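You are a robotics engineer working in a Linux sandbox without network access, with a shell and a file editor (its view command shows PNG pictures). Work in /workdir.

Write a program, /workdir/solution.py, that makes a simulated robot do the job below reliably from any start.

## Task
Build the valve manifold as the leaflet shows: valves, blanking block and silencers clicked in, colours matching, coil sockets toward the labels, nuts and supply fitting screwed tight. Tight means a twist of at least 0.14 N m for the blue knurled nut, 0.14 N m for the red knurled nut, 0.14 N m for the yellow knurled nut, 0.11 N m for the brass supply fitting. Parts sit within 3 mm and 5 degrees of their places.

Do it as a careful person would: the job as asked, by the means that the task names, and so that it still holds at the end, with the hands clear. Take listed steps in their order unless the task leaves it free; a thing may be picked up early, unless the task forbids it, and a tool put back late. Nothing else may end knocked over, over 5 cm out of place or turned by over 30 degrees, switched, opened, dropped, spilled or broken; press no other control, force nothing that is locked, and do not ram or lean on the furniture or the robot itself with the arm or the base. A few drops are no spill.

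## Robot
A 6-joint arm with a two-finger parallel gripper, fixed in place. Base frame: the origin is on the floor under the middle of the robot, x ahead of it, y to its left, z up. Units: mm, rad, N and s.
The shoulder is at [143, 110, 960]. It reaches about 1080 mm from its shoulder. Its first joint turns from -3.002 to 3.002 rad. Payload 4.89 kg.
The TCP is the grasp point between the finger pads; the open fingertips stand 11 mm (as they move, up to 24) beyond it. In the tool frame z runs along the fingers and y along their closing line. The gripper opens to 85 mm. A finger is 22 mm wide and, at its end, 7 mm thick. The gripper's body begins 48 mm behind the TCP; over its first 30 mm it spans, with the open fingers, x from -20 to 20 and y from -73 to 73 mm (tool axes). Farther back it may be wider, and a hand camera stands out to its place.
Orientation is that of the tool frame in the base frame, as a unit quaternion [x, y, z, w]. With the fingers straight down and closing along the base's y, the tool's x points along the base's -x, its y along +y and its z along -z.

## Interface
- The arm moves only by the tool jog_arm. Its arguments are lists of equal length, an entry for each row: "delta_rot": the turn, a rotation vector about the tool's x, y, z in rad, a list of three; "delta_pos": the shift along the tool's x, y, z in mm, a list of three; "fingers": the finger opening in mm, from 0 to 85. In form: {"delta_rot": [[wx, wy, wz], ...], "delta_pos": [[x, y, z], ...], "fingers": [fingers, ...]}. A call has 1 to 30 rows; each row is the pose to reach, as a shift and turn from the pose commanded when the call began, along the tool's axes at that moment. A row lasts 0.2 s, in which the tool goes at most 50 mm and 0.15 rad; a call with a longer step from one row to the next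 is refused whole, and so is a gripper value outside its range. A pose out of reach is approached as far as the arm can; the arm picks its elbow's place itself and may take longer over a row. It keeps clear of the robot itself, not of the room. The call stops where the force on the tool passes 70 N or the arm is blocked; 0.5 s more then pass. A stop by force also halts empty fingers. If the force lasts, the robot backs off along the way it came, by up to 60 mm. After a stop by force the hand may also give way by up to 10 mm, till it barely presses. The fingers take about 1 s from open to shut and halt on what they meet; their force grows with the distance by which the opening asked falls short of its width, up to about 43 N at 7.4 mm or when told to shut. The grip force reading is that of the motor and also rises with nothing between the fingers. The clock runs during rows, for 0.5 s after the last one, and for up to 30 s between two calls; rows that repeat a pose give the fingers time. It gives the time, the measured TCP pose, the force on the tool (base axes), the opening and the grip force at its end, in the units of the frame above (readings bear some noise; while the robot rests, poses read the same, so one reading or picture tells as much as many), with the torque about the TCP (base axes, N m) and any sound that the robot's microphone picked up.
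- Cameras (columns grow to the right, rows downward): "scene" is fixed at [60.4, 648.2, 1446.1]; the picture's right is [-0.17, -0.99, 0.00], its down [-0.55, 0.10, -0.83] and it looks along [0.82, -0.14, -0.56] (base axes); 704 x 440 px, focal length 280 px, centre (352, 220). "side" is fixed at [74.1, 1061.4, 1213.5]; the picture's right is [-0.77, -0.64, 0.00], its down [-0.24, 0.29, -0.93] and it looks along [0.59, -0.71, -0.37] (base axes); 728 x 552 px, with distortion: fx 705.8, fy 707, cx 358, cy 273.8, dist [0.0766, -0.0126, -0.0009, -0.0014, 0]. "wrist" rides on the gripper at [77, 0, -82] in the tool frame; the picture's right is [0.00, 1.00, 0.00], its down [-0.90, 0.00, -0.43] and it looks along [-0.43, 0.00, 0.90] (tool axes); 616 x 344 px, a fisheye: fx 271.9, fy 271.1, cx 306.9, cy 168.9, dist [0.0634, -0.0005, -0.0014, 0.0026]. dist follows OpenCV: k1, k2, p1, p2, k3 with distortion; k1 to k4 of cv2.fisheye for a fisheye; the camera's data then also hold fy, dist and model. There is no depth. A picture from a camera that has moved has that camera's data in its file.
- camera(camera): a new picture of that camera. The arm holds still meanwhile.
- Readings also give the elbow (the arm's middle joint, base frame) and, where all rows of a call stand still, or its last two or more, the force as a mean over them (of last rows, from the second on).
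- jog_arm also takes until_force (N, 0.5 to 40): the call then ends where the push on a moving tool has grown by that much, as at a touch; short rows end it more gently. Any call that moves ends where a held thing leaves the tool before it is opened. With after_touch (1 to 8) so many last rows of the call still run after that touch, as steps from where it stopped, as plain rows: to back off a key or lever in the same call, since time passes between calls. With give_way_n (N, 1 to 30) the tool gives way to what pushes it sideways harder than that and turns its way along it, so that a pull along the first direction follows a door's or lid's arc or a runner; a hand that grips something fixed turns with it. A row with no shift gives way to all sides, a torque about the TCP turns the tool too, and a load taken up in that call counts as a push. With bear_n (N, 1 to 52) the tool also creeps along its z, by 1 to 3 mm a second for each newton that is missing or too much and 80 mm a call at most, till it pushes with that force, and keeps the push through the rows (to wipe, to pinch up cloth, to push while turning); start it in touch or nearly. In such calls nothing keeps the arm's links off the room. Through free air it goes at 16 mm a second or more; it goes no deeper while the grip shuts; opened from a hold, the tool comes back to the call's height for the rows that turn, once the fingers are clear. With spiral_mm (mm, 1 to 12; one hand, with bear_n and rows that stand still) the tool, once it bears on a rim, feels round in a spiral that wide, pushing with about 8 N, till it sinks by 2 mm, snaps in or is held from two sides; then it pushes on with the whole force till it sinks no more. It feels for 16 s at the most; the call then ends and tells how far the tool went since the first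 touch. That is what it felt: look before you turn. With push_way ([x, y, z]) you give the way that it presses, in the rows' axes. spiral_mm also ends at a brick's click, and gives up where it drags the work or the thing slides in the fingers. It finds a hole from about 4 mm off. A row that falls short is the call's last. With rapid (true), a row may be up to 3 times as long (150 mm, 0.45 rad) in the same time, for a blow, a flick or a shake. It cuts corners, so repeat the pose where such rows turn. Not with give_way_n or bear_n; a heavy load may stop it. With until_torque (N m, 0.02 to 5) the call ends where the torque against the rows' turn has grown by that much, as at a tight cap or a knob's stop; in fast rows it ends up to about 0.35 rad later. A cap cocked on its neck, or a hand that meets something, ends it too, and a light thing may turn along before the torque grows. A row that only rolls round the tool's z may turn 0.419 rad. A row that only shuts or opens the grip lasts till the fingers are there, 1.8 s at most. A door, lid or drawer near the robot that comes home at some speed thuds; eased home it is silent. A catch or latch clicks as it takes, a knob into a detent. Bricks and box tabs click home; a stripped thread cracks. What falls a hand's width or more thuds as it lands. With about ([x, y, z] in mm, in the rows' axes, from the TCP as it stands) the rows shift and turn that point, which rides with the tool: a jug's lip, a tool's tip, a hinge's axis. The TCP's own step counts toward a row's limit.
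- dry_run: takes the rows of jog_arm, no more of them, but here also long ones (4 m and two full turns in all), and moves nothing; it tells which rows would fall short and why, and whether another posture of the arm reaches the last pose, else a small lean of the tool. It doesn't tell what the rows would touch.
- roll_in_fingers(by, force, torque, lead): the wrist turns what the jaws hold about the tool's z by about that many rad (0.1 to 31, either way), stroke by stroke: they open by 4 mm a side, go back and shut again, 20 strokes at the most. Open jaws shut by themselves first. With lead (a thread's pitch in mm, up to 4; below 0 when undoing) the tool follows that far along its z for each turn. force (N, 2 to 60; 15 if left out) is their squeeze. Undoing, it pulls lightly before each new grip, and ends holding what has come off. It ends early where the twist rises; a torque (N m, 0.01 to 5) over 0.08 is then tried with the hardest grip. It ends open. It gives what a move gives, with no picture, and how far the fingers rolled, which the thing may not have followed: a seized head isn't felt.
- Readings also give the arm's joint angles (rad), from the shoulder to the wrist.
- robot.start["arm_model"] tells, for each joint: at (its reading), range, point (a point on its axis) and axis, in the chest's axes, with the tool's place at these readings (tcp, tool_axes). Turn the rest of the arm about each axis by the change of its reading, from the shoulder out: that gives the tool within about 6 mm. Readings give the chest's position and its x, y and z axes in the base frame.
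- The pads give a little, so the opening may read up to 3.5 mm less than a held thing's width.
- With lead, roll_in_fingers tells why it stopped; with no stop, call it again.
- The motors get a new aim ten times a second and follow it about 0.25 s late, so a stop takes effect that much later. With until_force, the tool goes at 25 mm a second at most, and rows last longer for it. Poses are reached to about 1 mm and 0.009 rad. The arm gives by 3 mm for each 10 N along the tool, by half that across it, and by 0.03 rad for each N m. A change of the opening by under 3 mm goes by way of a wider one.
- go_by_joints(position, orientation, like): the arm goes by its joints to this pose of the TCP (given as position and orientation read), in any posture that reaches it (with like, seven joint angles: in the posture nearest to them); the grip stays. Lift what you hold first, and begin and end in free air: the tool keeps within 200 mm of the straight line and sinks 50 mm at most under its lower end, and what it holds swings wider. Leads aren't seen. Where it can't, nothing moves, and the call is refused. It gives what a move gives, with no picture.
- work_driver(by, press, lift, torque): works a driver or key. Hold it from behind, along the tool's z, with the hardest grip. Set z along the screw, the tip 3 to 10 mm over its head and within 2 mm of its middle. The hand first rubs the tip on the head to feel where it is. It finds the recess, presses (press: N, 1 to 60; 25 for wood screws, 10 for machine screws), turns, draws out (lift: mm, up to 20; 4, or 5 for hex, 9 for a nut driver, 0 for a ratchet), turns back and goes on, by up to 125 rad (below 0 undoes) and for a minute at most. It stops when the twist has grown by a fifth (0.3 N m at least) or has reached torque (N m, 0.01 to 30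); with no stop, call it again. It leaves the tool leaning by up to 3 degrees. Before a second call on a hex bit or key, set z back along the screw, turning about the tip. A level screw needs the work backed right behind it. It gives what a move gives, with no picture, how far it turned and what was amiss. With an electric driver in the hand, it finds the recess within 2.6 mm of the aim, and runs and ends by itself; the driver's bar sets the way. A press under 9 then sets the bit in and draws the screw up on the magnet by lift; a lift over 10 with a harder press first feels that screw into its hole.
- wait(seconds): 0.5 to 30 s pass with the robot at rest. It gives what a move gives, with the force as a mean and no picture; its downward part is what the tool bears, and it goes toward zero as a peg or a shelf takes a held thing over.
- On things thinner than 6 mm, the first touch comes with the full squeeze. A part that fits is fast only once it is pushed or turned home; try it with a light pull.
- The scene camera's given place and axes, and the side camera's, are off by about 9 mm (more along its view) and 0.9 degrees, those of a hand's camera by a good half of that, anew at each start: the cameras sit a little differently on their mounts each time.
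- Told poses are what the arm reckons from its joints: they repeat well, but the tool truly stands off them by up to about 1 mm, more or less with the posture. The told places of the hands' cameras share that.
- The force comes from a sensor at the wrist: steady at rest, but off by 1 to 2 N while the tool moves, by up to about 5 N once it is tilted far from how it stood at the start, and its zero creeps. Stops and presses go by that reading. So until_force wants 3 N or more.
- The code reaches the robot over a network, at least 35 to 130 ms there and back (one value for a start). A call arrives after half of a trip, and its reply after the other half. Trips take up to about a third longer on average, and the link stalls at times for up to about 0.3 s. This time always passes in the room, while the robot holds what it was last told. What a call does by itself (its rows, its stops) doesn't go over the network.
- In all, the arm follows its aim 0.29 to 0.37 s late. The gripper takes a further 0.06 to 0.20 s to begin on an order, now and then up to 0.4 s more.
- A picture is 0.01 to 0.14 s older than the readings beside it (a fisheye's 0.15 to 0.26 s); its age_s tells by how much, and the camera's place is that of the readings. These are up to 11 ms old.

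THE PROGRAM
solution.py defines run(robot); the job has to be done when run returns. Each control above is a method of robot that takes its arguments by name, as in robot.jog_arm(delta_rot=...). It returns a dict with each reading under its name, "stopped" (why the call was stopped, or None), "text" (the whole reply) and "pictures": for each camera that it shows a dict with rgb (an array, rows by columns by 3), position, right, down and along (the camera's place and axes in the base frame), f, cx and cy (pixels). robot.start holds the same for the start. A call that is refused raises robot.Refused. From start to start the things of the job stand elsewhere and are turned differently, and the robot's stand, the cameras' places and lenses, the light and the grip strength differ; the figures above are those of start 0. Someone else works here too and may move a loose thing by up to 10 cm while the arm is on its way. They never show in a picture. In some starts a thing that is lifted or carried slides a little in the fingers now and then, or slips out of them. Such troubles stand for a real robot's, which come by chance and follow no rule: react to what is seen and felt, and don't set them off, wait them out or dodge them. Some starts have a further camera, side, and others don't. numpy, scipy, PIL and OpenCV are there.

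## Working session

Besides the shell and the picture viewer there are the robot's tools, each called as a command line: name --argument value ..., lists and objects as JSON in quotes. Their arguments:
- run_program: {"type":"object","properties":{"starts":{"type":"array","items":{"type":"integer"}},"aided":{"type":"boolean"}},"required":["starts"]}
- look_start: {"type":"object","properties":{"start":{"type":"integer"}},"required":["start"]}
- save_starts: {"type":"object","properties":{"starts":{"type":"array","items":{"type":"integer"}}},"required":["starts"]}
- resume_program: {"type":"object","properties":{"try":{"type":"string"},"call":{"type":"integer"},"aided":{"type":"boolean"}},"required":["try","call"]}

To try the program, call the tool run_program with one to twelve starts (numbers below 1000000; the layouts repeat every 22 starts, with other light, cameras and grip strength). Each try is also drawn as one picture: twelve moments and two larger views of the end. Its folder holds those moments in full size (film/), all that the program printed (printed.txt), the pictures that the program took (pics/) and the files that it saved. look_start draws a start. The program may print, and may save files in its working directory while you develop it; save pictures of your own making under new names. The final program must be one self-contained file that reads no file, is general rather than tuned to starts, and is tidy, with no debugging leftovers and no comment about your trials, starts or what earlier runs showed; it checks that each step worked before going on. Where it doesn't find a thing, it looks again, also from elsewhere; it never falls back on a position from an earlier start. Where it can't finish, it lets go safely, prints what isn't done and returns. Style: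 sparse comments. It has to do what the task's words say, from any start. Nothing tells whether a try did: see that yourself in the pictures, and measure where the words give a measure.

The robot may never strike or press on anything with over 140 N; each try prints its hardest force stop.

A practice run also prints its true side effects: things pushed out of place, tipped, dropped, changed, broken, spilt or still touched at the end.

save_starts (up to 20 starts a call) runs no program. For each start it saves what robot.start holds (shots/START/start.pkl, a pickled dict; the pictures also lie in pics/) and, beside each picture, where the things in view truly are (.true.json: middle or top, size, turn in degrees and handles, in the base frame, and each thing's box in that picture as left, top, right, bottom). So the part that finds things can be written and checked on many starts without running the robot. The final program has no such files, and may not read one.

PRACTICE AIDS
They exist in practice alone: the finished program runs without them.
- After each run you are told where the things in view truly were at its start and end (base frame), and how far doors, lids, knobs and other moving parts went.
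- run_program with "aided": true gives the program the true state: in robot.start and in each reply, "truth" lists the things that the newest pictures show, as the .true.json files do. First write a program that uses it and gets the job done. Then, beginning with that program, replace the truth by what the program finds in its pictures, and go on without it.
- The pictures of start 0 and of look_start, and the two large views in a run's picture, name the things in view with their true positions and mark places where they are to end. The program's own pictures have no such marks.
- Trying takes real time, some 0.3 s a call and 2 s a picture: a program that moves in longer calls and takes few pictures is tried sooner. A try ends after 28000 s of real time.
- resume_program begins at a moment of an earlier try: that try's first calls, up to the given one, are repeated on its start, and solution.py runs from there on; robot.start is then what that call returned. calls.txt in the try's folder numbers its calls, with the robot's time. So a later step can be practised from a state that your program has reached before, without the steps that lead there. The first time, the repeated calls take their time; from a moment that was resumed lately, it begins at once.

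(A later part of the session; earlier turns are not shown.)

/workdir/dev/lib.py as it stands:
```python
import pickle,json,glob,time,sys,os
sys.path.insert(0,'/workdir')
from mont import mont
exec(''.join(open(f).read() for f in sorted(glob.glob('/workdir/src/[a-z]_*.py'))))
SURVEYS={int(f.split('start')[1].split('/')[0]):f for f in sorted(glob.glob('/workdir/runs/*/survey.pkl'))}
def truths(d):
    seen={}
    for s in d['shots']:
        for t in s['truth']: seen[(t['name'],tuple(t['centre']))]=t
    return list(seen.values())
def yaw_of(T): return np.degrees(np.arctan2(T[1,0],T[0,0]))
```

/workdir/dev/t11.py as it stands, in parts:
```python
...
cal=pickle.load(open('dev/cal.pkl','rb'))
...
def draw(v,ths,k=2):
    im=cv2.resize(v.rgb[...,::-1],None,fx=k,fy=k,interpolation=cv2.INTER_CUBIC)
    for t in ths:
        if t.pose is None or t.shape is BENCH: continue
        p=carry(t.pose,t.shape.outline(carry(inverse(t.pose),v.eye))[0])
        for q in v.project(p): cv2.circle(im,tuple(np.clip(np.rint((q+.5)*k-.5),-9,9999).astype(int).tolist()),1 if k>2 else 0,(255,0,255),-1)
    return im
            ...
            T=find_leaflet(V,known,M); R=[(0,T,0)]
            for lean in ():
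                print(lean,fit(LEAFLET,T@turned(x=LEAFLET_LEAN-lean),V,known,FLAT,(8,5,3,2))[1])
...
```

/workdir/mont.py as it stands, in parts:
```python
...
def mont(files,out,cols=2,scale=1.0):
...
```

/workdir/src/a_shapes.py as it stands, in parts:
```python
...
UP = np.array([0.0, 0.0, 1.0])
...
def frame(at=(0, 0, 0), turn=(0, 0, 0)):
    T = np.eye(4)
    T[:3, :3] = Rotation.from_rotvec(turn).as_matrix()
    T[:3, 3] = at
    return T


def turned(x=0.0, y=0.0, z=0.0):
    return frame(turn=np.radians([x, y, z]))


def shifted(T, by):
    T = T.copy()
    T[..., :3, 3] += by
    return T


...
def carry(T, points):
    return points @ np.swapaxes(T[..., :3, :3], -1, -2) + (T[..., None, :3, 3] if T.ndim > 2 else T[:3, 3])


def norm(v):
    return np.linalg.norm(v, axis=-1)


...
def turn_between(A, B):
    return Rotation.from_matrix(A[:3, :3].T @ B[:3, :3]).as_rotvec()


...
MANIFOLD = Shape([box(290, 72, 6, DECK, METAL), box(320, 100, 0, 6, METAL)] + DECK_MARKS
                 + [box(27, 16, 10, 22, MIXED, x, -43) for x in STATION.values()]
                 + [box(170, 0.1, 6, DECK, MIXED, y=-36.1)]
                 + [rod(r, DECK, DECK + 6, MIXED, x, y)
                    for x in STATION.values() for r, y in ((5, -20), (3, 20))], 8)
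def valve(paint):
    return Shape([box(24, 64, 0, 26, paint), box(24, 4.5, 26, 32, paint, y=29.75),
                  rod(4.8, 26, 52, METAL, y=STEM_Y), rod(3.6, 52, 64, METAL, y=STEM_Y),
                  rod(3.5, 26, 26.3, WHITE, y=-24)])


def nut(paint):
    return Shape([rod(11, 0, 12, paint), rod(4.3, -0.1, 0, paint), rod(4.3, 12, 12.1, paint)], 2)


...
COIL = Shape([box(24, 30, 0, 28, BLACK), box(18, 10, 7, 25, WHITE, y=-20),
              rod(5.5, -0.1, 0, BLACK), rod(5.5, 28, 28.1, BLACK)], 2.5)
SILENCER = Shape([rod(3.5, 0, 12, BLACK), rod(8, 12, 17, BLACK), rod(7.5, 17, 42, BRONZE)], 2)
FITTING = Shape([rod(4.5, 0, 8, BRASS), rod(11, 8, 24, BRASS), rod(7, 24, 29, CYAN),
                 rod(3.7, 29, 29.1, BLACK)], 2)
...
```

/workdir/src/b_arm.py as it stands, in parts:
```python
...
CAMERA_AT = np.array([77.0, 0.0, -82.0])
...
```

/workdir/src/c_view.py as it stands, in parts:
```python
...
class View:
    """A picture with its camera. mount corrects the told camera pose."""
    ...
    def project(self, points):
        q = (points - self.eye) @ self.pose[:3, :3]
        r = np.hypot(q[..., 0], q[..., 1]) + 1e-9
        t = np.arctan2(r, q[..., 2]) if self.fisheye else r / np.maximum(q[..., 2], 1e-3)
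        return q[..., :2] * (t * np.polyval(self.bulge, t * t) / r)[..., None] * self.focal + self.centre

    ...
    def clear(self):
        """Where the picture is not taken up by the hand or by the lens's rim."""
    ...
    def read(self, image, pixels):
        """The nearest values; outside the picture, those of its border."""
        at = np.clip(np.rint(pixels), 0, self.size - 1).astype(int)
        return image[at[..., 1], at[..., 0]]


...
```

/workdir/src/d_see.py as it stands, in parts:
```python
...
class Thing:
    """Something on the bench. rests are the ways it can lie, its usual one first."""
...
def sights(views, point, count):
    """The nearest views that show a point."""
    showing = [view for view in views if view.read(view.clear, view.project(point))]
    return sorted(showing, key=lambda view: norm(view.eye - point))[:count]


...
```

```bash
cd /workdir && (python3 dev/t11.py 0 3 4 6 10 11 > /tmp/o1 2>&1 & python3 dev/t11.py 13 15 16 18 19 20 > /tmp/o2 2>&1; wait); cat /tmp/o1 /tmp/o2; sed 's/for lean in ():/for lean in (22,24,26,28,30,32):/' dev/t11.py > /tmp/t.py; python3 /tmp/t.py 4 | head -9
```

```text
== 0
blue air valve [ 1.1  0.5 -3. ] -0.1 tilt 6 m 0.35 (0, 0.69, 0.42) next [] 8.8
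== 3
blue air valve [-0.5 -0.4  0. ] -179.9 tilt 0 m 0.34 (0, 0.55, 0.45) next ('0.05', (2, 0.03, 0.29), array([214., 362.,  12.])) 11.8
yellow air val [ 1.1 -0.5 -3. ] -1.4 tilt 6 m 0.28 (0, 0.6, 0.36) next ('0.11', (0, 0.24, 0.22), array([526., 390.,  32.])) 8.1
brass supply f [0.9 0.  0.5] 0 tilt 0 m 0.30 (0, 0.26, 0.6) next ('0.13', (1, 0.3, 0.25), array([-122.,  312.,   11.])) 3.5
== 4
black valve tr [-0.9 -2.5  0. ] 0.1 tilt 0 m 0.41 (0, 0.9, 0.43) next [] 0.8
yellow knurled [ 0.2 -0.4  0. ] 0 tilt 0 m 0.57 (0, 0.63, 0.71) next ('0.37', (0, 0.7, 0.44), array([507., 388.,   6.])) 1.9
brass supply f [-0.4 -0.8  0.5] 0 tilt 0 m 0.31 (0, 0.28, 0.6) next ('0.04', (1, 0.15, 0.11), array([179., 270.,  11.])) 3.5
== 6
yellow knurled [-0.2  0.3  0. ] 0 tilt 0 m 0.56 (0, 0.54, 0.75) next ('0.41', (1, 0.79, 0.46), array([536., 385.,  11.])) 1.0
black solenoid [ 2.9 -4.3 -5. ] -1.1 tilt 20 m 0.37 (2, 0.68, 0.45) next ('0.06', (0, 0.17, 0.15), array([165., 282.,  14.])) 7.7
black solenoid [-1.7 -1.4 -4. ] -3.8 tilt 11 m 0.31 (0, 0.6, 0.4) next ('0.06', (0, 0.17, 0.15), array([165., 282.,  14.])) 11.9
== 10
yellow knurled [ 0.4 -0.1  0. ] 0 tilt 0 m 0.54 (0, 0.69, 0.65) next ('0.33', (0, 0.77, 0.38), array([526., 397.,   6.])) 1.4
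brass supply f [-0.   0.1  0.5] 0 tilt 0 m 0.31 (0, 0.38, 0.5) next ('0.05', (2, 0.2, 0.11), array([138., 245.,  15.])) 3.4
== 11
yellow knurled [-0.2 -0.3  0. ] 0 tilt 0 m 0.49 (0, 0.67, 0.6) next ('0.43', (0, 0.64, 0.54), array([503., 398.,   6.])) 2.2
== 13
yellow air val [-2.3  0.4 -2. ] 0.7 tilt 16 m 0.24 (0, 0.44, 0.36) next ('0.16', (0, 0.29, 0.29), array([526., 389.,  32.])) 5.0
yellow knurled [ 0.2 -0.5  0. ] 0 tilt 0 m 0.53 (0, 0.59, 0.7) next ('0.43', (0, 0.78, 0.48), array([524., 397.,   6.])) 0.9
black solenoid [ 1.1  2.3 -3. ] 1.2 tilt 17 m 0.33 (0, 0.6, 0.42) next ('0.04', (2, 0.1, 0.12), array([157., 282.,  12.])) 8.2
== 15
yellow knurled [-0.3 -0.3  0. ] 0 tilt 0 m 0.50 (0, 0.43, 0.77) next ('0.33', (1, 0.63, 0.42), array([506., 387.,  11.])) 2.7
== 16
black valve tr [-1.4 -2.5  0. ] 0.2 tilt 0 m 0.41 (0, 0.92, 0.43) next [] 1.1
red air valve  [-0.3 -0.7 -3. ] 1.9 tilt 9 m 0.33 (0, 0.62, 0.42) next [] 4.1
== 18
cream coil tra [ 1.6 -0.4  0. ] 0.8 tilt 0 m 0.34 (0, 0.95, 0.35) next [] 2.5
black valve tr [ 2.4 -2.4  0. ] 0.2 tilt 0 m 0.37 (0, 0.91, 0.39) next [] 0.9
brass supply f [ 0.7 -0.8  0. ] 0 tilt 90 m 0.29 (1, 0.69, 0.35) next ('0.08', (2, 0.25, 0.17), array([-190.,  237.,   15.])) 4.0
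== 19
red knurled nu [-0.4 -0.3 -3.9] 0 tilt 47 m 0.24 (0, 0.42, 0.37) next [] 1.3
yellow knurled [ 0.2 -0.1  0.1] 0 tilt 0 m 0.50 (0, 0.44, 0.75) next ('0.41', (0, 0.8, 0.46), array([526., 398.,   6.])) 0.9
== 20
yellow knurled [-0.5 -0.2  0. ] 0 tilt 0 m 0.56 (0, 0.62, 0.71) next ('0.42', (0, 0.8, 0.47), array([524., 398.,   6.])) 2.3
brass supply f [ 250.6 -188.4   -9. ] 0 tilt 0 m 0.09 (1, 0.2, 0.2) next ('0.06', (1, 0.19, 0.14), array([167., 279.,  11.])) 4.6
== 4
cream coil tra [-0.9 -0.5  0. ] 0.2 tilt 0 m 0.45 (0, 0.84, 0.49) next ('0.07', (0, 0.16, 0.17), array([-67., 333.,   5.])) 1.4
22 0.6534741745092179
24 0.6777093201792374
26 0.6999991590318501
28 0.7068181316802884
30 0.6392872716425355
32 0.5959674779309088
leaflet        [-23.3  -0.4  -1.9] 0.3 tilt 0 m 0.00 0 next [] 0.8
```

```bash
cd /workdir && cat > dev/t12.py <<'E'
__name__='x'
exec(open('dev/t11.py').read())
def crops(V,p,r=45,k=4,ths=()):
    out=[]
    for v in sights(V,p,6):
        c=v.project(p); R=int(r*272/norm(p-v.eye)); im=draw(v,ths,k)
        im=cv2.copyMakeBorder(im,600,600,600,600,0); c=(c*k+600).astype(int)
        out.append(cv2.resize(im[c[1]-R*k:c[1]+R*k,c[0]-R*k:c[0]+R*k],(300,300)))
    return out+[np.zeros((300,300,3),np.uint8)]*(6-len(out))
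out=[]
for s,p in ((20,[693,304,760]),(19,[770,-291,750]),(3,[521,401,772]),(6,[733,144,758])):
    d=pickle.load(open(SURVEYS[s],'rb')); mount,M,Mt=cal[s]
    V=[View(x['pic'],mount,hand=x['hand']) for x in d['shots']]
    out+=crops(V,np.array(p,float),ths=[Thing('m',MANIFOLD,pose=M)])
mont(out,'v/a.png',6)
E
python3 dev/t12.py
```

```text
(no output)
```

View /workdir/v/a.png

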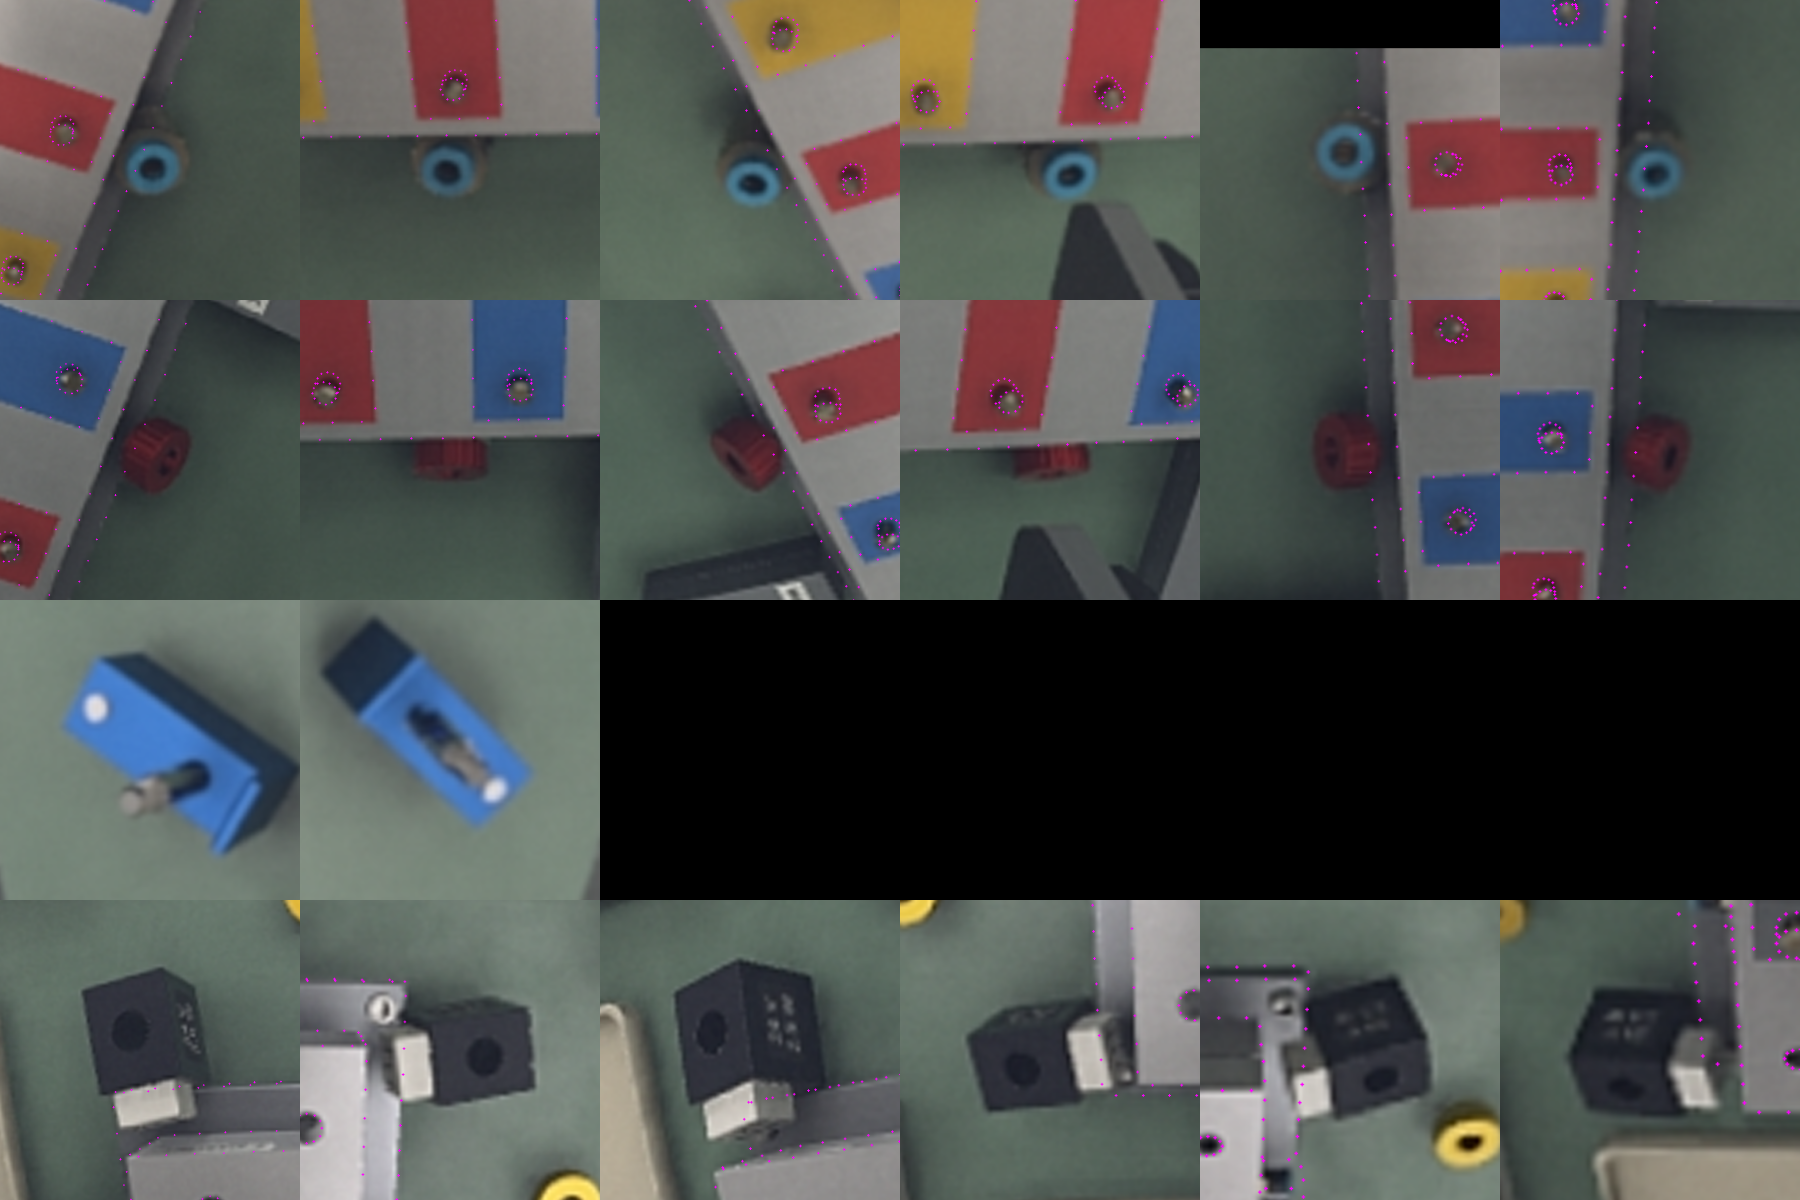

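```bash
cd /workdir && for r in 009 010 011; do echo "=== $r"; sed -n '/^def run/,$p' runs/${r}_start17/solution.py | cut -c1-220; cut -c1-230 runs/${r}_start17/printed.txt | grep -v "^close" | head -42; done
```

```text
=== 009
def run(robot):
    a=A(robot); a.f=45
    a.move([771,50,850],q=True)
    a.move([776,112,850],down(1.57),q=True)
    a.move([776,112,775],down(1.57))
    a.close([40,36,32,29,26,23,20,17,14,0])
    a.move([776,112,880],q=True); a.truth('supply')
    a.move([645,235+124,880],down(0),q=True)
    a.move([645,235+124,830],down(0)); a.shot('fit held')
    a.move([645,235+124,815],down(0))
    a.move([645,235+124,795],step=2,hold=0,until_force=4)
    a.truth('supply')
    a.still(3,bear_n=8,spiral_mm=3)
    a.shot('fit on');a.truth('supply')
    a.roll(by=6.28,force=15,lead=1.0)
    a.truth('supply')
    a.roll(by=25,force=15,lead=1.0,torque=0.2)
    a.truth('supply')
    a.move(a.p+[0,0,60])
    a.shot('after')
move err [-0.6  0.5  0.6] [0.004 0.001 0.006] [775.4, 112.5, 775.6] F [0.2, 0.4, 0.3] T [-0.05, 0.04, 0.0] w 45.2 0.1 t 52.5  ['mean force: [0.39, 0.58, -0.24]'] ['mean force']
  TRUE {'name': 'brass supply fitting', 'centre': [776.0, 111.0, 859.0], 'size': [22.0, 22.0, 29.0], 'yaw': -135.0, 'tilt': 0, 'foot_top_z': [844.0, 873.0]}
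move err [0.4 0.2 0.4] [ 0.    -0.002 -0.002] [645.4, 359.2, 830.4] F [0.0, 0.6, 0.2] T [-0.07, -0.01, 0.0] w 21.3 30.9 t 63.0  ['mean force: [0.19, 0.56, -0.46]'] ['mean force']
move err [-0.5  0.1  0. ] [ 0.    -0.002 -0.002] [644.5, 359.1, 815.0] F [0.1, 0.3, -0.7] T [-0.05, 0.0, 0.0] w 21.3 31.1 t 64.5  ['mean force: [0.17, 0.48, -0.65]'] ['mean force']
move err [ 0.5  0.1 13.9] [ 0.002 -0.002  0.   ] [645.5, 359.1, 808.9] F [0.1, 0.0, 0.1] T [-0.01, -0.05, 0.0] w 21.3 31.1 t 66.2 stopped in row 6: the force on the tool changed by as much as was asked; the commanded pose now lies
  TRUE {'name': 'brass supply fitting', 'centre': [645.0, 359.0, 788.0], 'size': [22.0, 22.0, 29.0], 'yaw': 135.0, 'tilt': 0, 'foot_top_z': [773.0, 802.0]}
still 0 {'bear_n': 8, 'spiral_mm': 3} [645.7, 359.2, 808.6] F [0.0, -0.7, 0.6] T [-0.02, -0.08, -0.01] w 21.3 31.0 t 73.0 stopped in row 3: it sank and bears again, or is held from two sides; the commanded pose is now the measured
  TRUE {'name': 'brass supply fitting', 'centre': [645.0, 359.0, 788.0], 'size': [22.0, 22.0, 29.0], 'yaw': 135.0, 'tilt': 0, 'foot_top_z': [773.0, 802.0]}
roll {'by': 6.28, 'force': 15, 'lead': 1.0} [645.6, 360.6, 807.5] F [0.0, 0.2, -0.4] T [-0.01, -0.01, 0.01] w 32.3 0.0 t 102.2  ['mean force: [-0.28, 0.05, -0.47]', 'fingers rolled: 6.283', 'strokes: 4'] ['mean force', 'fingers ro
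  TRUE {'name': 'brass supply fitting', 'centre': [645.0, 359.0, 786.0], 'size': [22.0, 22.0, 29.0], 'yaw': 135.0, 'tilt': 0, 'foot_top_z': [772.0, 801.0]}
roll {'by': 25, 'force': 15, 'lead': 1.0, 'torque': 0.2} [645.3, 359.4, 804.9] F [-0.2, 0.1, 0.3] T [-0.02, -0.02, -0.01] w 32.3 0.0 t 167.8  ['mean force: [-0.22, 0.26, 0.45]', 'fingers rolled: 17.977', 'strokes: 7'] ['mean force
  TRUE {'name': 'brass supply fitting', 'centre': [645.0, 359.0, 783.0], 'size': [22.0, 22.0, 29.0], 'yaw': -174.0, 'tilt': 0, 'foot_top_z': [768.0, 797.0]}
move err [-0.3 -0.3  0.5] [-0.001 -0.003  0.   ] [645.0, 359.1, 865.4] F [0.5, 0.1, 0.0] T [-0.01, 0.06, -0.02] w 0.0 25.8 t 169.6  ['mean force: [0.07, 0.1, 0.1]'] ['mean force']
=== 010
def run(robot):
    a=A(robot); a.f=32
    a.roll(by=25,force=15,lead=1.3,torque=0.2)
    print(a.last['text'])
    a.truth('supply')
    a.move(a.p+[0,0,60],f=40)
    a.pick2('blue air',772)
    a.move([645,235+72,900],down(0),q=True)
    a.move([645,235+72,825],down(0)); a.shot('valve held'); a.truth('blue air')
    a.move([645,235+72,800],step=2,hold=0,until_force=4); a.truth('blue air')
    a.move([645,235+72,790],step=1,hold=0,until_force=12); a.truth('blue air')
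    a.move([645,235+72,790],step=1,hold=0,until_force=30); a.truth('blue air')
    a.move(a.p+[0,0,5],step=1,hold=0,until_force=5)
    a.still(f=34); a.move(a.p+[0,0,70],q=True); a.shot('v on'); a.truth('blue air')
roll {'by': 25, 'force': 15, 'lead': 1.3, 'torque': 0.2} [645.2, 359.3, 805.1] F [-0.1, 0.3, 0.1] T [-0.03, -0.02, -0.02] w 32.3 0.1 t 191.2 the twist at the wrist rose to the torque asked for ['mean force: [-0.21, 0.33, -0.07]', 
time_s: 191.2
position: [645.2, 359.3, 805.1]
orientation: [-0.492, 0.87, -0.002, -0.003]
ft_force: [-0.1, 0.3, 0.1]
mean force: [-0.21, 0.33, -0.07]
ft_torque: [-0.03, -0.02, -0.02]
grip_width: 32.3
finger_force: 0.1
joint angles: [0.356, 0.681, 0.0, 1.559, 2.234, 1.576, -0.674]
elbow: [308.0, 99.9, 1289.9]
chest position: [0.0, 0.0, 960.0]
chest axes: [[1.0, 0.0, 0.0], [0.0, 1.0, 0.0], [0.0, 0.0, 1.0]]
fingers rolled: 0.663
strokes: 2
stopped: the twist at the wrist rose to the torque asked for
  TRUE {'name': 'brass supply fitting', 'centre': [645.0, 359.0, 783.0], 'size': [22.0, 22.0, 29.0], 'yaw': 135.0, 'tilt': 0, 'foot_top_z': [768.0, 797.0]}
move err [ 0.4  0.2 -0.5] [0. 0. 0.] [645.6, 359.5, 864.6] F [0.1, 0.4, -0.4] T [-0.06, 0.01, -0.03] w 40.3 0.1 t 192.9  ['mean force: [-0.18, 0.29, -0.15]'] ['mean force']
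move err [-0.3  0.7 -0.4] [-0.004  0.002  0.002] [644.7, 307.7, 824.6] F [0.2, 0.8, -1.3] T [-0.12, 0.03, -0.01] w 23.9 30.7 t 209.8  ['mean force: [0.39, 0.25, -1.68]'] ['mean force']
  TRUE {'name': 'blue air valve', 'centre': [645.0, 307.0, 825.0], 'size': [24.0, 64.0, 64.0], 'yaw': -90.0, 'tilt': 0, 'foot_top_z': [793.0, 857.0]}
move err [-0.6  0.1  7.9] [-0.     0.002 -0.   ] [644.4, 307.1, 807.9] F [-0.3, 1.7, -1.5] T [-0.01, 0.02, 0.0] w 23.9 30.8 t 213.1 stopped in row 12: the force on the tool changed by as much as was asked; the commanded pose now l
  TRUE {'name': 'blue air valve', 'centre': [645.0, 307.0, 808.0], 'size': [24.0, 64.0, 64.0], 'yaw': -90.0, 'tilt': 0, 'foot_top_z': [776.0, 840.0]}
move err [-0.6  0.1 17.9] [0. 0. 0.] [644.4, 307.1, 807.9] F [-0.9, 0.9, 0.3] T [-0.04, 0.02, 0.0] w 23.9 30.8 t 215.3 stopped in row 7: the force on the tool changed by as much as was asked; the commanded pose now lies on the row
  TRUE {'name': 'blue air valve', 'centre': [645.0, 307.0, 808.0], 'size': [24.0, 64.0, 64.0], 'yaw': -90.0, 'tilt': 0, 'foot_top_z': [776.0, 840.0]}
move err [-0.5  0.1 16.8] [ 0.    -0.004  0.   ] [644.5, 307.1, 806.8] F [-3.4, 0.8, 0.7] T [-0.02, -0.08, 0.01] w 23.9 31.2 t 219.3 stopped in row 16: the force on the tool changed by as much as was asked; the commanded pose now 
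  TRUE {'name': 'blue air valve', 'centre': [645.0, 307.0, 808.0], 'size': [24.0, 64.0, 64.0], 'yaw': -90.0, 'tilt': 0, 'foot_top_z': [776.0, 840.0]}
move err [ 0.  0. -5.] [0. 0. 0.] [644.5, 307.1, 806.8] F [-1.3, 0.1, -0.5] T [0.04, 0.0, 0.02] w 23.9 30.7 t 221.2 stopped in row 6: the force on the tool changed by as much as was asked; the commanded pose now lies on the row's 
still 34 {} [644.5, 307.1, 806.8] F [0.1, -0.3, -0.1] T [0.06, 0.03, 0.0] w 34.6 0.1 t 222.6  ['mean force: [0.15, -0.3, -0.07]'] ['mean force']
  TRUE {'name': 'blue air valve', 'centre': [645.0, 307.0, 808.0], 'size': [24.0, 64.0, 64.0], 'yaw': -90.0, 'tilt': 0, 'foot_top_z': [776.0, 840.0]}
=== 011
def run(robot):
    a=A(robot); a.f=34
    a.pick2('blanking',772,yaw=np.radians(111+90-360))
    a.move([645,235-72,900],down(0),q=True)
    a.move([645,235-72,820],down(0),q=True); a.shot('blank held'); a.truth('blanking')
    a.move([645,235-72,795],step=1,hold=0,until_force=3); a.truth('blanking')
    a.move([645,235-72,790],step=1,hold=0,until_force=12)
    a.move(a.p+[0,0,5],step=1,hold=0,until_force=5)
    a.still(f=34); a.move(a.p+[0,0,70],q=True)
    a.pick2('silencer',785,yaw=0,near=[451,84])
    a.move([665,235-122,900],down(0),q=True)
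    a.move([665,235-122,828],down(0),q=True); a.shot('sil held'); a.truth('silencer')
    a.move([665,235-122,800],step=1,hold=0,until_force=3); a.truth('silencer')
    a.move([665,235-122,800],step=1,hold=0,until_force=12); a.truth('silencer')
    a.move(a.p+[0,0,5],step=1,hold=0,until_force=5)
    a.still(f=34); a.move(a.p+[0,0,70],q=True)
    a.pick2('coil',772,off=5,near=[650,1])
    a.move([657,235+72,900],down(0),q=True)
    a.move([657,235+72,876],down(0),q=True); a.shot('coil held'); a.truth('coil')
    a.move([657,235+72,820],step=2,hold=0,until_force=4); a.truth('coil')
    a.move([657,235+72,820],step=1,hold=0,until_force=10)
    a.move(a.p+[0,0,2],step=1,hold=0,until_force=5)
    a.still(f=34); a.move(a.p+[0,0,70],q=True); a.truth('coil')
    a.pick2('blue knurled',767,yaw=0)
    a.move([657,235+72,900],down(0),q=True)
    a.move([657,235+72,875],down(0),q=True); a.shot('nut held'); a.truth('blue knurled')
    a.move([657,235+72,850],step=1,hold=0,until_force=3); a.truth('blue knurled')
    a.shot('nut on')
    for i in range(3):
        a.roll(by=31,force=15,lead=1.25,torque=0.2); a.truth('blue knurled')
        if a.last['stopped']: break
    a.shot('nut done')
  TRUE [610.0, 549.0, 753.0] 111.0 0 [744.0, 762.0]
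move err [-0.2 -0.1  4.9] [0. 0. 0.] [644.8, 162.9, 799.9] F [-0.4, 0.8, 0.3] T [-0.1, -0.06, 0.01] w 0.0 24.0 t 249.5 ['stopped in row 23: the force on the tool changed by as much ']
  TRUE [610.0, 549.0, 753.0] 111.0 0 [744.0, 762.0]
move err [-0.1 -0.1  9.9] [0. 0. 0.] [644.9, 162.9, 799.9] F [-0.2, 0.3, 0.7] T [-0.03, -0.08, 0.0] w 0.0 24.2 t 251.6 ['stopped in row 7: the force on the tool changed by as much a']
move err [-0.2  0.1 -0.4] [0. 0. 0.] [644.7, 163.0, 804.5] F [-0.3, 0.3, -0.3] T [-0.03, -0.05, -0.01] w 0.0 23.1 t 253.6 
still 34 {} [644.8, 163.0, 804.5] F [-0.7, 0.3, -0.2] T [-0.04, -0.11, -0.02] w 33.8 0.1 t 255.2 ['mean force: [-0.25, 0.33, -0.24]']
  TRUE [848.0, -181.0, 761.0] -85.0 0 [740.0, 782.0]
  TRUE [665.0, 113.0, 804.0] -154.0 0 [783.0, 825.0]
move err [-0.2  0.1  9.5] [ 0.     0.    -0.002] [664.8, 113.1, 809.5] F [-1.9, 1.6, -2.3] T [-0.11, -0.14, 0.0] w 14.8 31.9 t 279.5 ['heard: snap', 'stopped in row 21: the force on the tool changed by as much ']
  TRUE [848.0, -181.0, 761.0] -85.0 0 [740.0, 782.0]
  TRUE [665.0, 113.0, 785.0] -154.0 0 [764.0, 806.0]
move err [-0.3  0.2  9.5] [0. 0. 0.] [664.7, 113.2, 809.5] F [-1.6, 1.0, 0.1] T [-0.09, -0.17, 0.0] w 14.8 31.6 t 282.0 ['stopped in row 9: the force on the tool changed by as much a']
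  TRUE [848.0, -181.0, 761.0] -85.0 0 [740.0, 782.0]
  TRUE [665.0, 113.0, 785.0] -154.0 0 [764.0, 806.0]
move err [ 0.1  0.  -5. ] [-0.002 -0.    -0.   ] [664.8, 113.2, 809.5] F [-1.7, 0.6, -0.6] T [-0.09, -0.13, -0.02] w 14.8 32.0 t 283.7 ['stopped in row 4: the force on the tool changed by as much a']
still 34 {} [664.8, 113.2, 809.5] F [-1.1, 0.7, 0.2] T [-0.1, -0.15, -0.01] w 34.6 0.0 t 285.1 ['mean force: [-1.04, 0.53, -0.06]']
  TRUE [620.0, -211.0, 754.0] -86.0 0 [740.0, 768.0]
  TRUE [444.0, 164.0, 754.0] 79.0 0 [740.0, 768.0]
  TRUE [652.0, 307.0, 862.0] -90.0 1 [847.0, 876.0]
move err [ 0.   0.2 10.9] [0. 0. 0.] [657.0, 307.2, 830.9] F [-0.3, 0.0, 0.4] T [-0.05, -0.02, 0.0] w 23.9 31.3 t 313.7 ['stopped in row 25: the force on the tool changed by as much ']
  TRUE [620.0, -211.0, 754.0] -86.0 0 [740.0, 768.0]
  TRUE [444.0, 164.0, 754.0] 79.0 0 [740.0, 768.0]
  TRUE [652.0, 307.0, 816.0] -90.0 1 [802.0, 831.0]
move err [ 0.1  0.3 10.9] [ 0.     0.002 -0.   ] [657.1, 307.3, 830.9] F [-0.9, 0.3, 0.8] T [-0.01, -0.12, -0.02] w 23.9 31.0 t 315.8 ['stopped in row 7: the force on the tool changed by as much a']
move err [-0.4 -0.3 -0.5] [-0.    -0.002  0.   ] [656.7, 307.0, 832.4] F [-0.9, 1.4, -1.1] T [-0.12, -0.13, -0.02] w 23.9 31.2 t 317.2 
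still 34 {} [656.7, 307.0, 832.4] F [-0.6, 0.6, -0.3] T [-0.08, -0.08, -0.03] w 33.8 0.0 t 319.1 ['mean force: [-0.6, 0.9, -0.62]']
  TRUE [620.0, -211.0, 754.0] -86.0 0 [740.0, 768.0]
  TRUE [444.0, 164.0, 754.0] 79.0 0 [740.0, 768.0]
  TRUE [652.0, 307.0, 816.0] -90.0 0 [802.0, 830.0]
  TRUE [657.0, 307.0, 853.0] 86.0 0 [847.0, 860.0]
move err [ 0.  -0.1 15.4] [0. 0. 0.] [657.0, 306.9, 865.4] F [-0.4, -0.3, -0.3] T [0.0, -0.1, 0.01] w 22.0 30.2 t 340.9 ['heard: pop', 'stopped in row 12: the force on the tool changed by as much ']
  TRUE [657.0, 307.0, 843.0] 85.0 0 [837.0, 849.0]
roll {'by': 31, 'force': 15, 'lead': 1.25, 'torque': 0.2} [656.6, 307.2, 862.5] F [-0.1, 0.2, -0.4] T [-0.01, -0.03, -0.02] w 32.7 0.0 t 405.9 ['mean force: [-0.38, -0.12, -0.19]', 'fingers rolled: 18.151', 'strokes: 7']
  TRUE [657.0, 307.0, 840.0] 126.0 0 [834.0, 846.0]
roll {'by': 31, 'force': 15, 'lead': 1.25, 'torque': 0.2} [656.6, 306.9, 859.8] F [-0.6, -0.2, 0.3] T [0.03, -0.09, -0.01] w 32.7 0.1 t 467.9 ['mean force: [-0.81, -0.18, 0.03]', 'heard: snap', 'fingers rolled: 15.708', 'strokes: 
  TRUE [657.0, 307.0, 837.0] -54.0 0 [831.0, 843.0]
roll {'by': 31, 'force': 15, 'lead': 1.25, 'torque': 0.2} [657.0, 307.4, 859.3] F [-1.2, 0.5, 0.1] T [-0.07, -0.17, -0.03] w 33.4 0.1 t 503.6 ['mean force: [-0.9, 0.61, -0.19]', 'fingers rolled: 4.032', 'strokes: 4', 'stopped: the
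  TRUE [657.0, 307.0, 836.0] 72.0 0 [830.0, 842.0]
```

```bash
cd /workdir && cat > dev/t13.py <<'E'
__name__='x'
exec(open('dev/t11.py').read())
mount=np.array([2.76,0.36,-8.5,-0.001,0.0053,0.0011])
S={}
for r in ('009','010','011'):
    for s in pickle.load(open(f'runs/{r}_start17/shots.pkl','rb')): S[s['tag']]=s
out=[]
for tag,sh,zt in (('fit held',FITTING,35.6),('valve held',valve(BLUE),31.8),('sil held',SILENCER,45.3),('coil held',COIL,28.7),('nut held',nut(BLUE),28)):
    s=S[tag]; H=frame(s['p'],Rotation.from_matrix(s['R']).as_rotvec())
    off=s['pic']['position']-carry(H,CAMERA_AT); H=shifted(H,off)
    v=View(s['pic'],mount,hand=H,opening=s['w'])
    T=shifted(turned(z=-90),H[:3,3]-UP*zt)
    x,y,z=H[:3,:3].T; o=np.zeros(3)
    for name,mv in (('xzp',np.array([[*x,*o],[*z,*o],[*o,*y]])),('xz',np.array([[*x,*o],[*z,*o]])),('xyzp',np.array([[*x,*o],[*y,*o],[*z,*o],[*o,*y]]))):
      for d in ([0,0,0],[0,0,2.5]):
        F,e=fit(sh,shifted(T,d),[v],[],mv,(8,5,3,2))
        print(tag,name,d,((carry(F,sh.middle)-carry(T,sh.middle))@H[:3,:3]).round(2),np.degrees(turn_between(T,F)).round(1),round(e,2))
    im=draw(v,[Thing('',sh,pose=F)],4); im[~cv2.resize(v.clear.astype(np.uint8),None,fx=4,fy=4).astype(bool),2]+=40
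    out.append(im[500:1300,900:1560])
mont(out,'v/a.png',3,0.9)
E
python3 dev/t13.py
```

```text
fit held xzp [0, 0, 0] [-1.23 -0.    2.65] [-0.1  0.   0. ] 0.51
fit held xzp [0, 0, 2.5] [-1.28  0.    2.74] [-0.1  0.   0. ] 0.5
fit held xz [0, 0, 0] [-1.22  0.    2.57] [0. 0. 0.] 0.5
fit held xz [0, 0, 2.5] [-1.29  0.    2.7 ] [0. 0. 0.] 0.5
fit held xyzp [0, 0, 0] [-0.52  0.38  1.41] [ 1.1 -0.  -0. ] 0.56
fit held xyzp [0, 0, 2.5] [-0.53  0.37  1.44] [ 1. -0. -0.] 0.55
valve held xzp [0, 0, 0] [-0.94  0.    1.06] [1.5 0.  0. ] 0.54
valve held xzp [0, 0, 2.5] [-0.93 -0.01 -1.23] [1.5 0.  0. ] 0.5
valve held xz [0, 0, 0] [-0.94  0.    0.57] [0. 0. 0.] 0.48
valve held xz [0, 0, 2.5] [-0.14 -0.01 -2.31] [0. 0. 0.] 0.45
valve held xyzp [0, 0, 0] [-0.93  0.14  1.09] [1.5 0.  0. ] 0.55
valve held xyzp [0, 0, 2.5] [-0.63  0.06 -2.24] [2.7 0.  0. ] 0.52
sil held xzp [0, 0, 0] [-7.76 -0.   12.04] [-8.8 -0.1  0. ] 0.55
sil held xzp [0, 0, 2.5] [-7.72  0.01 11.95] [-8.6 -0.1  0. ] 0.56
sil held xz [0, 0, 0] [-3.78 -0.    5.69] [0. 0. 0.] 0.52
sil held xz [0, 0, 2.5] [-3.79  0.01  5.71] [0. 0. 0.] 0.51
sil held xyzp [0, 0, 0] [-7.9  -0.11 12.24] [-8.9 -0.1  0. ] 0.56
sil held xyzp [0, 0, 2.5] [-7.92 -0.12 12.23] [-8.7 -0.1  0. ] 0.56
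coil held xzp [0, 0, 0] [-4.91 -0.    5.86] [ 4.4 -0.   0. ] 0.54
coil held xzp [0, 0, 2.5] [-4.96 -0.01  5.92] [ 4.5 -0.   0. ] 0.54
coil held xz [0, 0, 0] [-0.91  0.    1.76] [0. 0. 0.] 0.44
coil held xz [0, 0, 2.5] [-0.82 -0.01  1.62] [0. 0. 0.] 0.45
coil held xyzp [0, 0, 0] [-4.97 -0.25  5.95] [ 4.4 -0.   0. ] 0.58
coil held xyzp [0, 0, 2.5] [-4.99 -0.28  5.97] [ 4.5 -0.   0. ] 0.59
nut held xzp [0, 0, 0] [-6.04 -0.    7.57] [ 3.3 -0.  -0. ] 0.67
nut held xzp [0, 0, 2.5] [-5.96  0.02  7.49] [ 3.2 -0.  -0. ] 0.67
nut held xz [0, 0, 0] [-3.75 -0.    4.96] [0. 0. 0.] 0.63
nut held xz [0, 0, 2.5] [-3.68  0.02  4.87] [0. 0. 0.] 0.64
nut held xyzp [0, 0, 0] [-6.18  0.1   7.73] [ 3.4 -0.  -0. ] 0.68
nut held xyzp [0, 0, 2.5] [-6.14  0.09  7.68] [ 3.4 -0.  -0. ] 0.68
```

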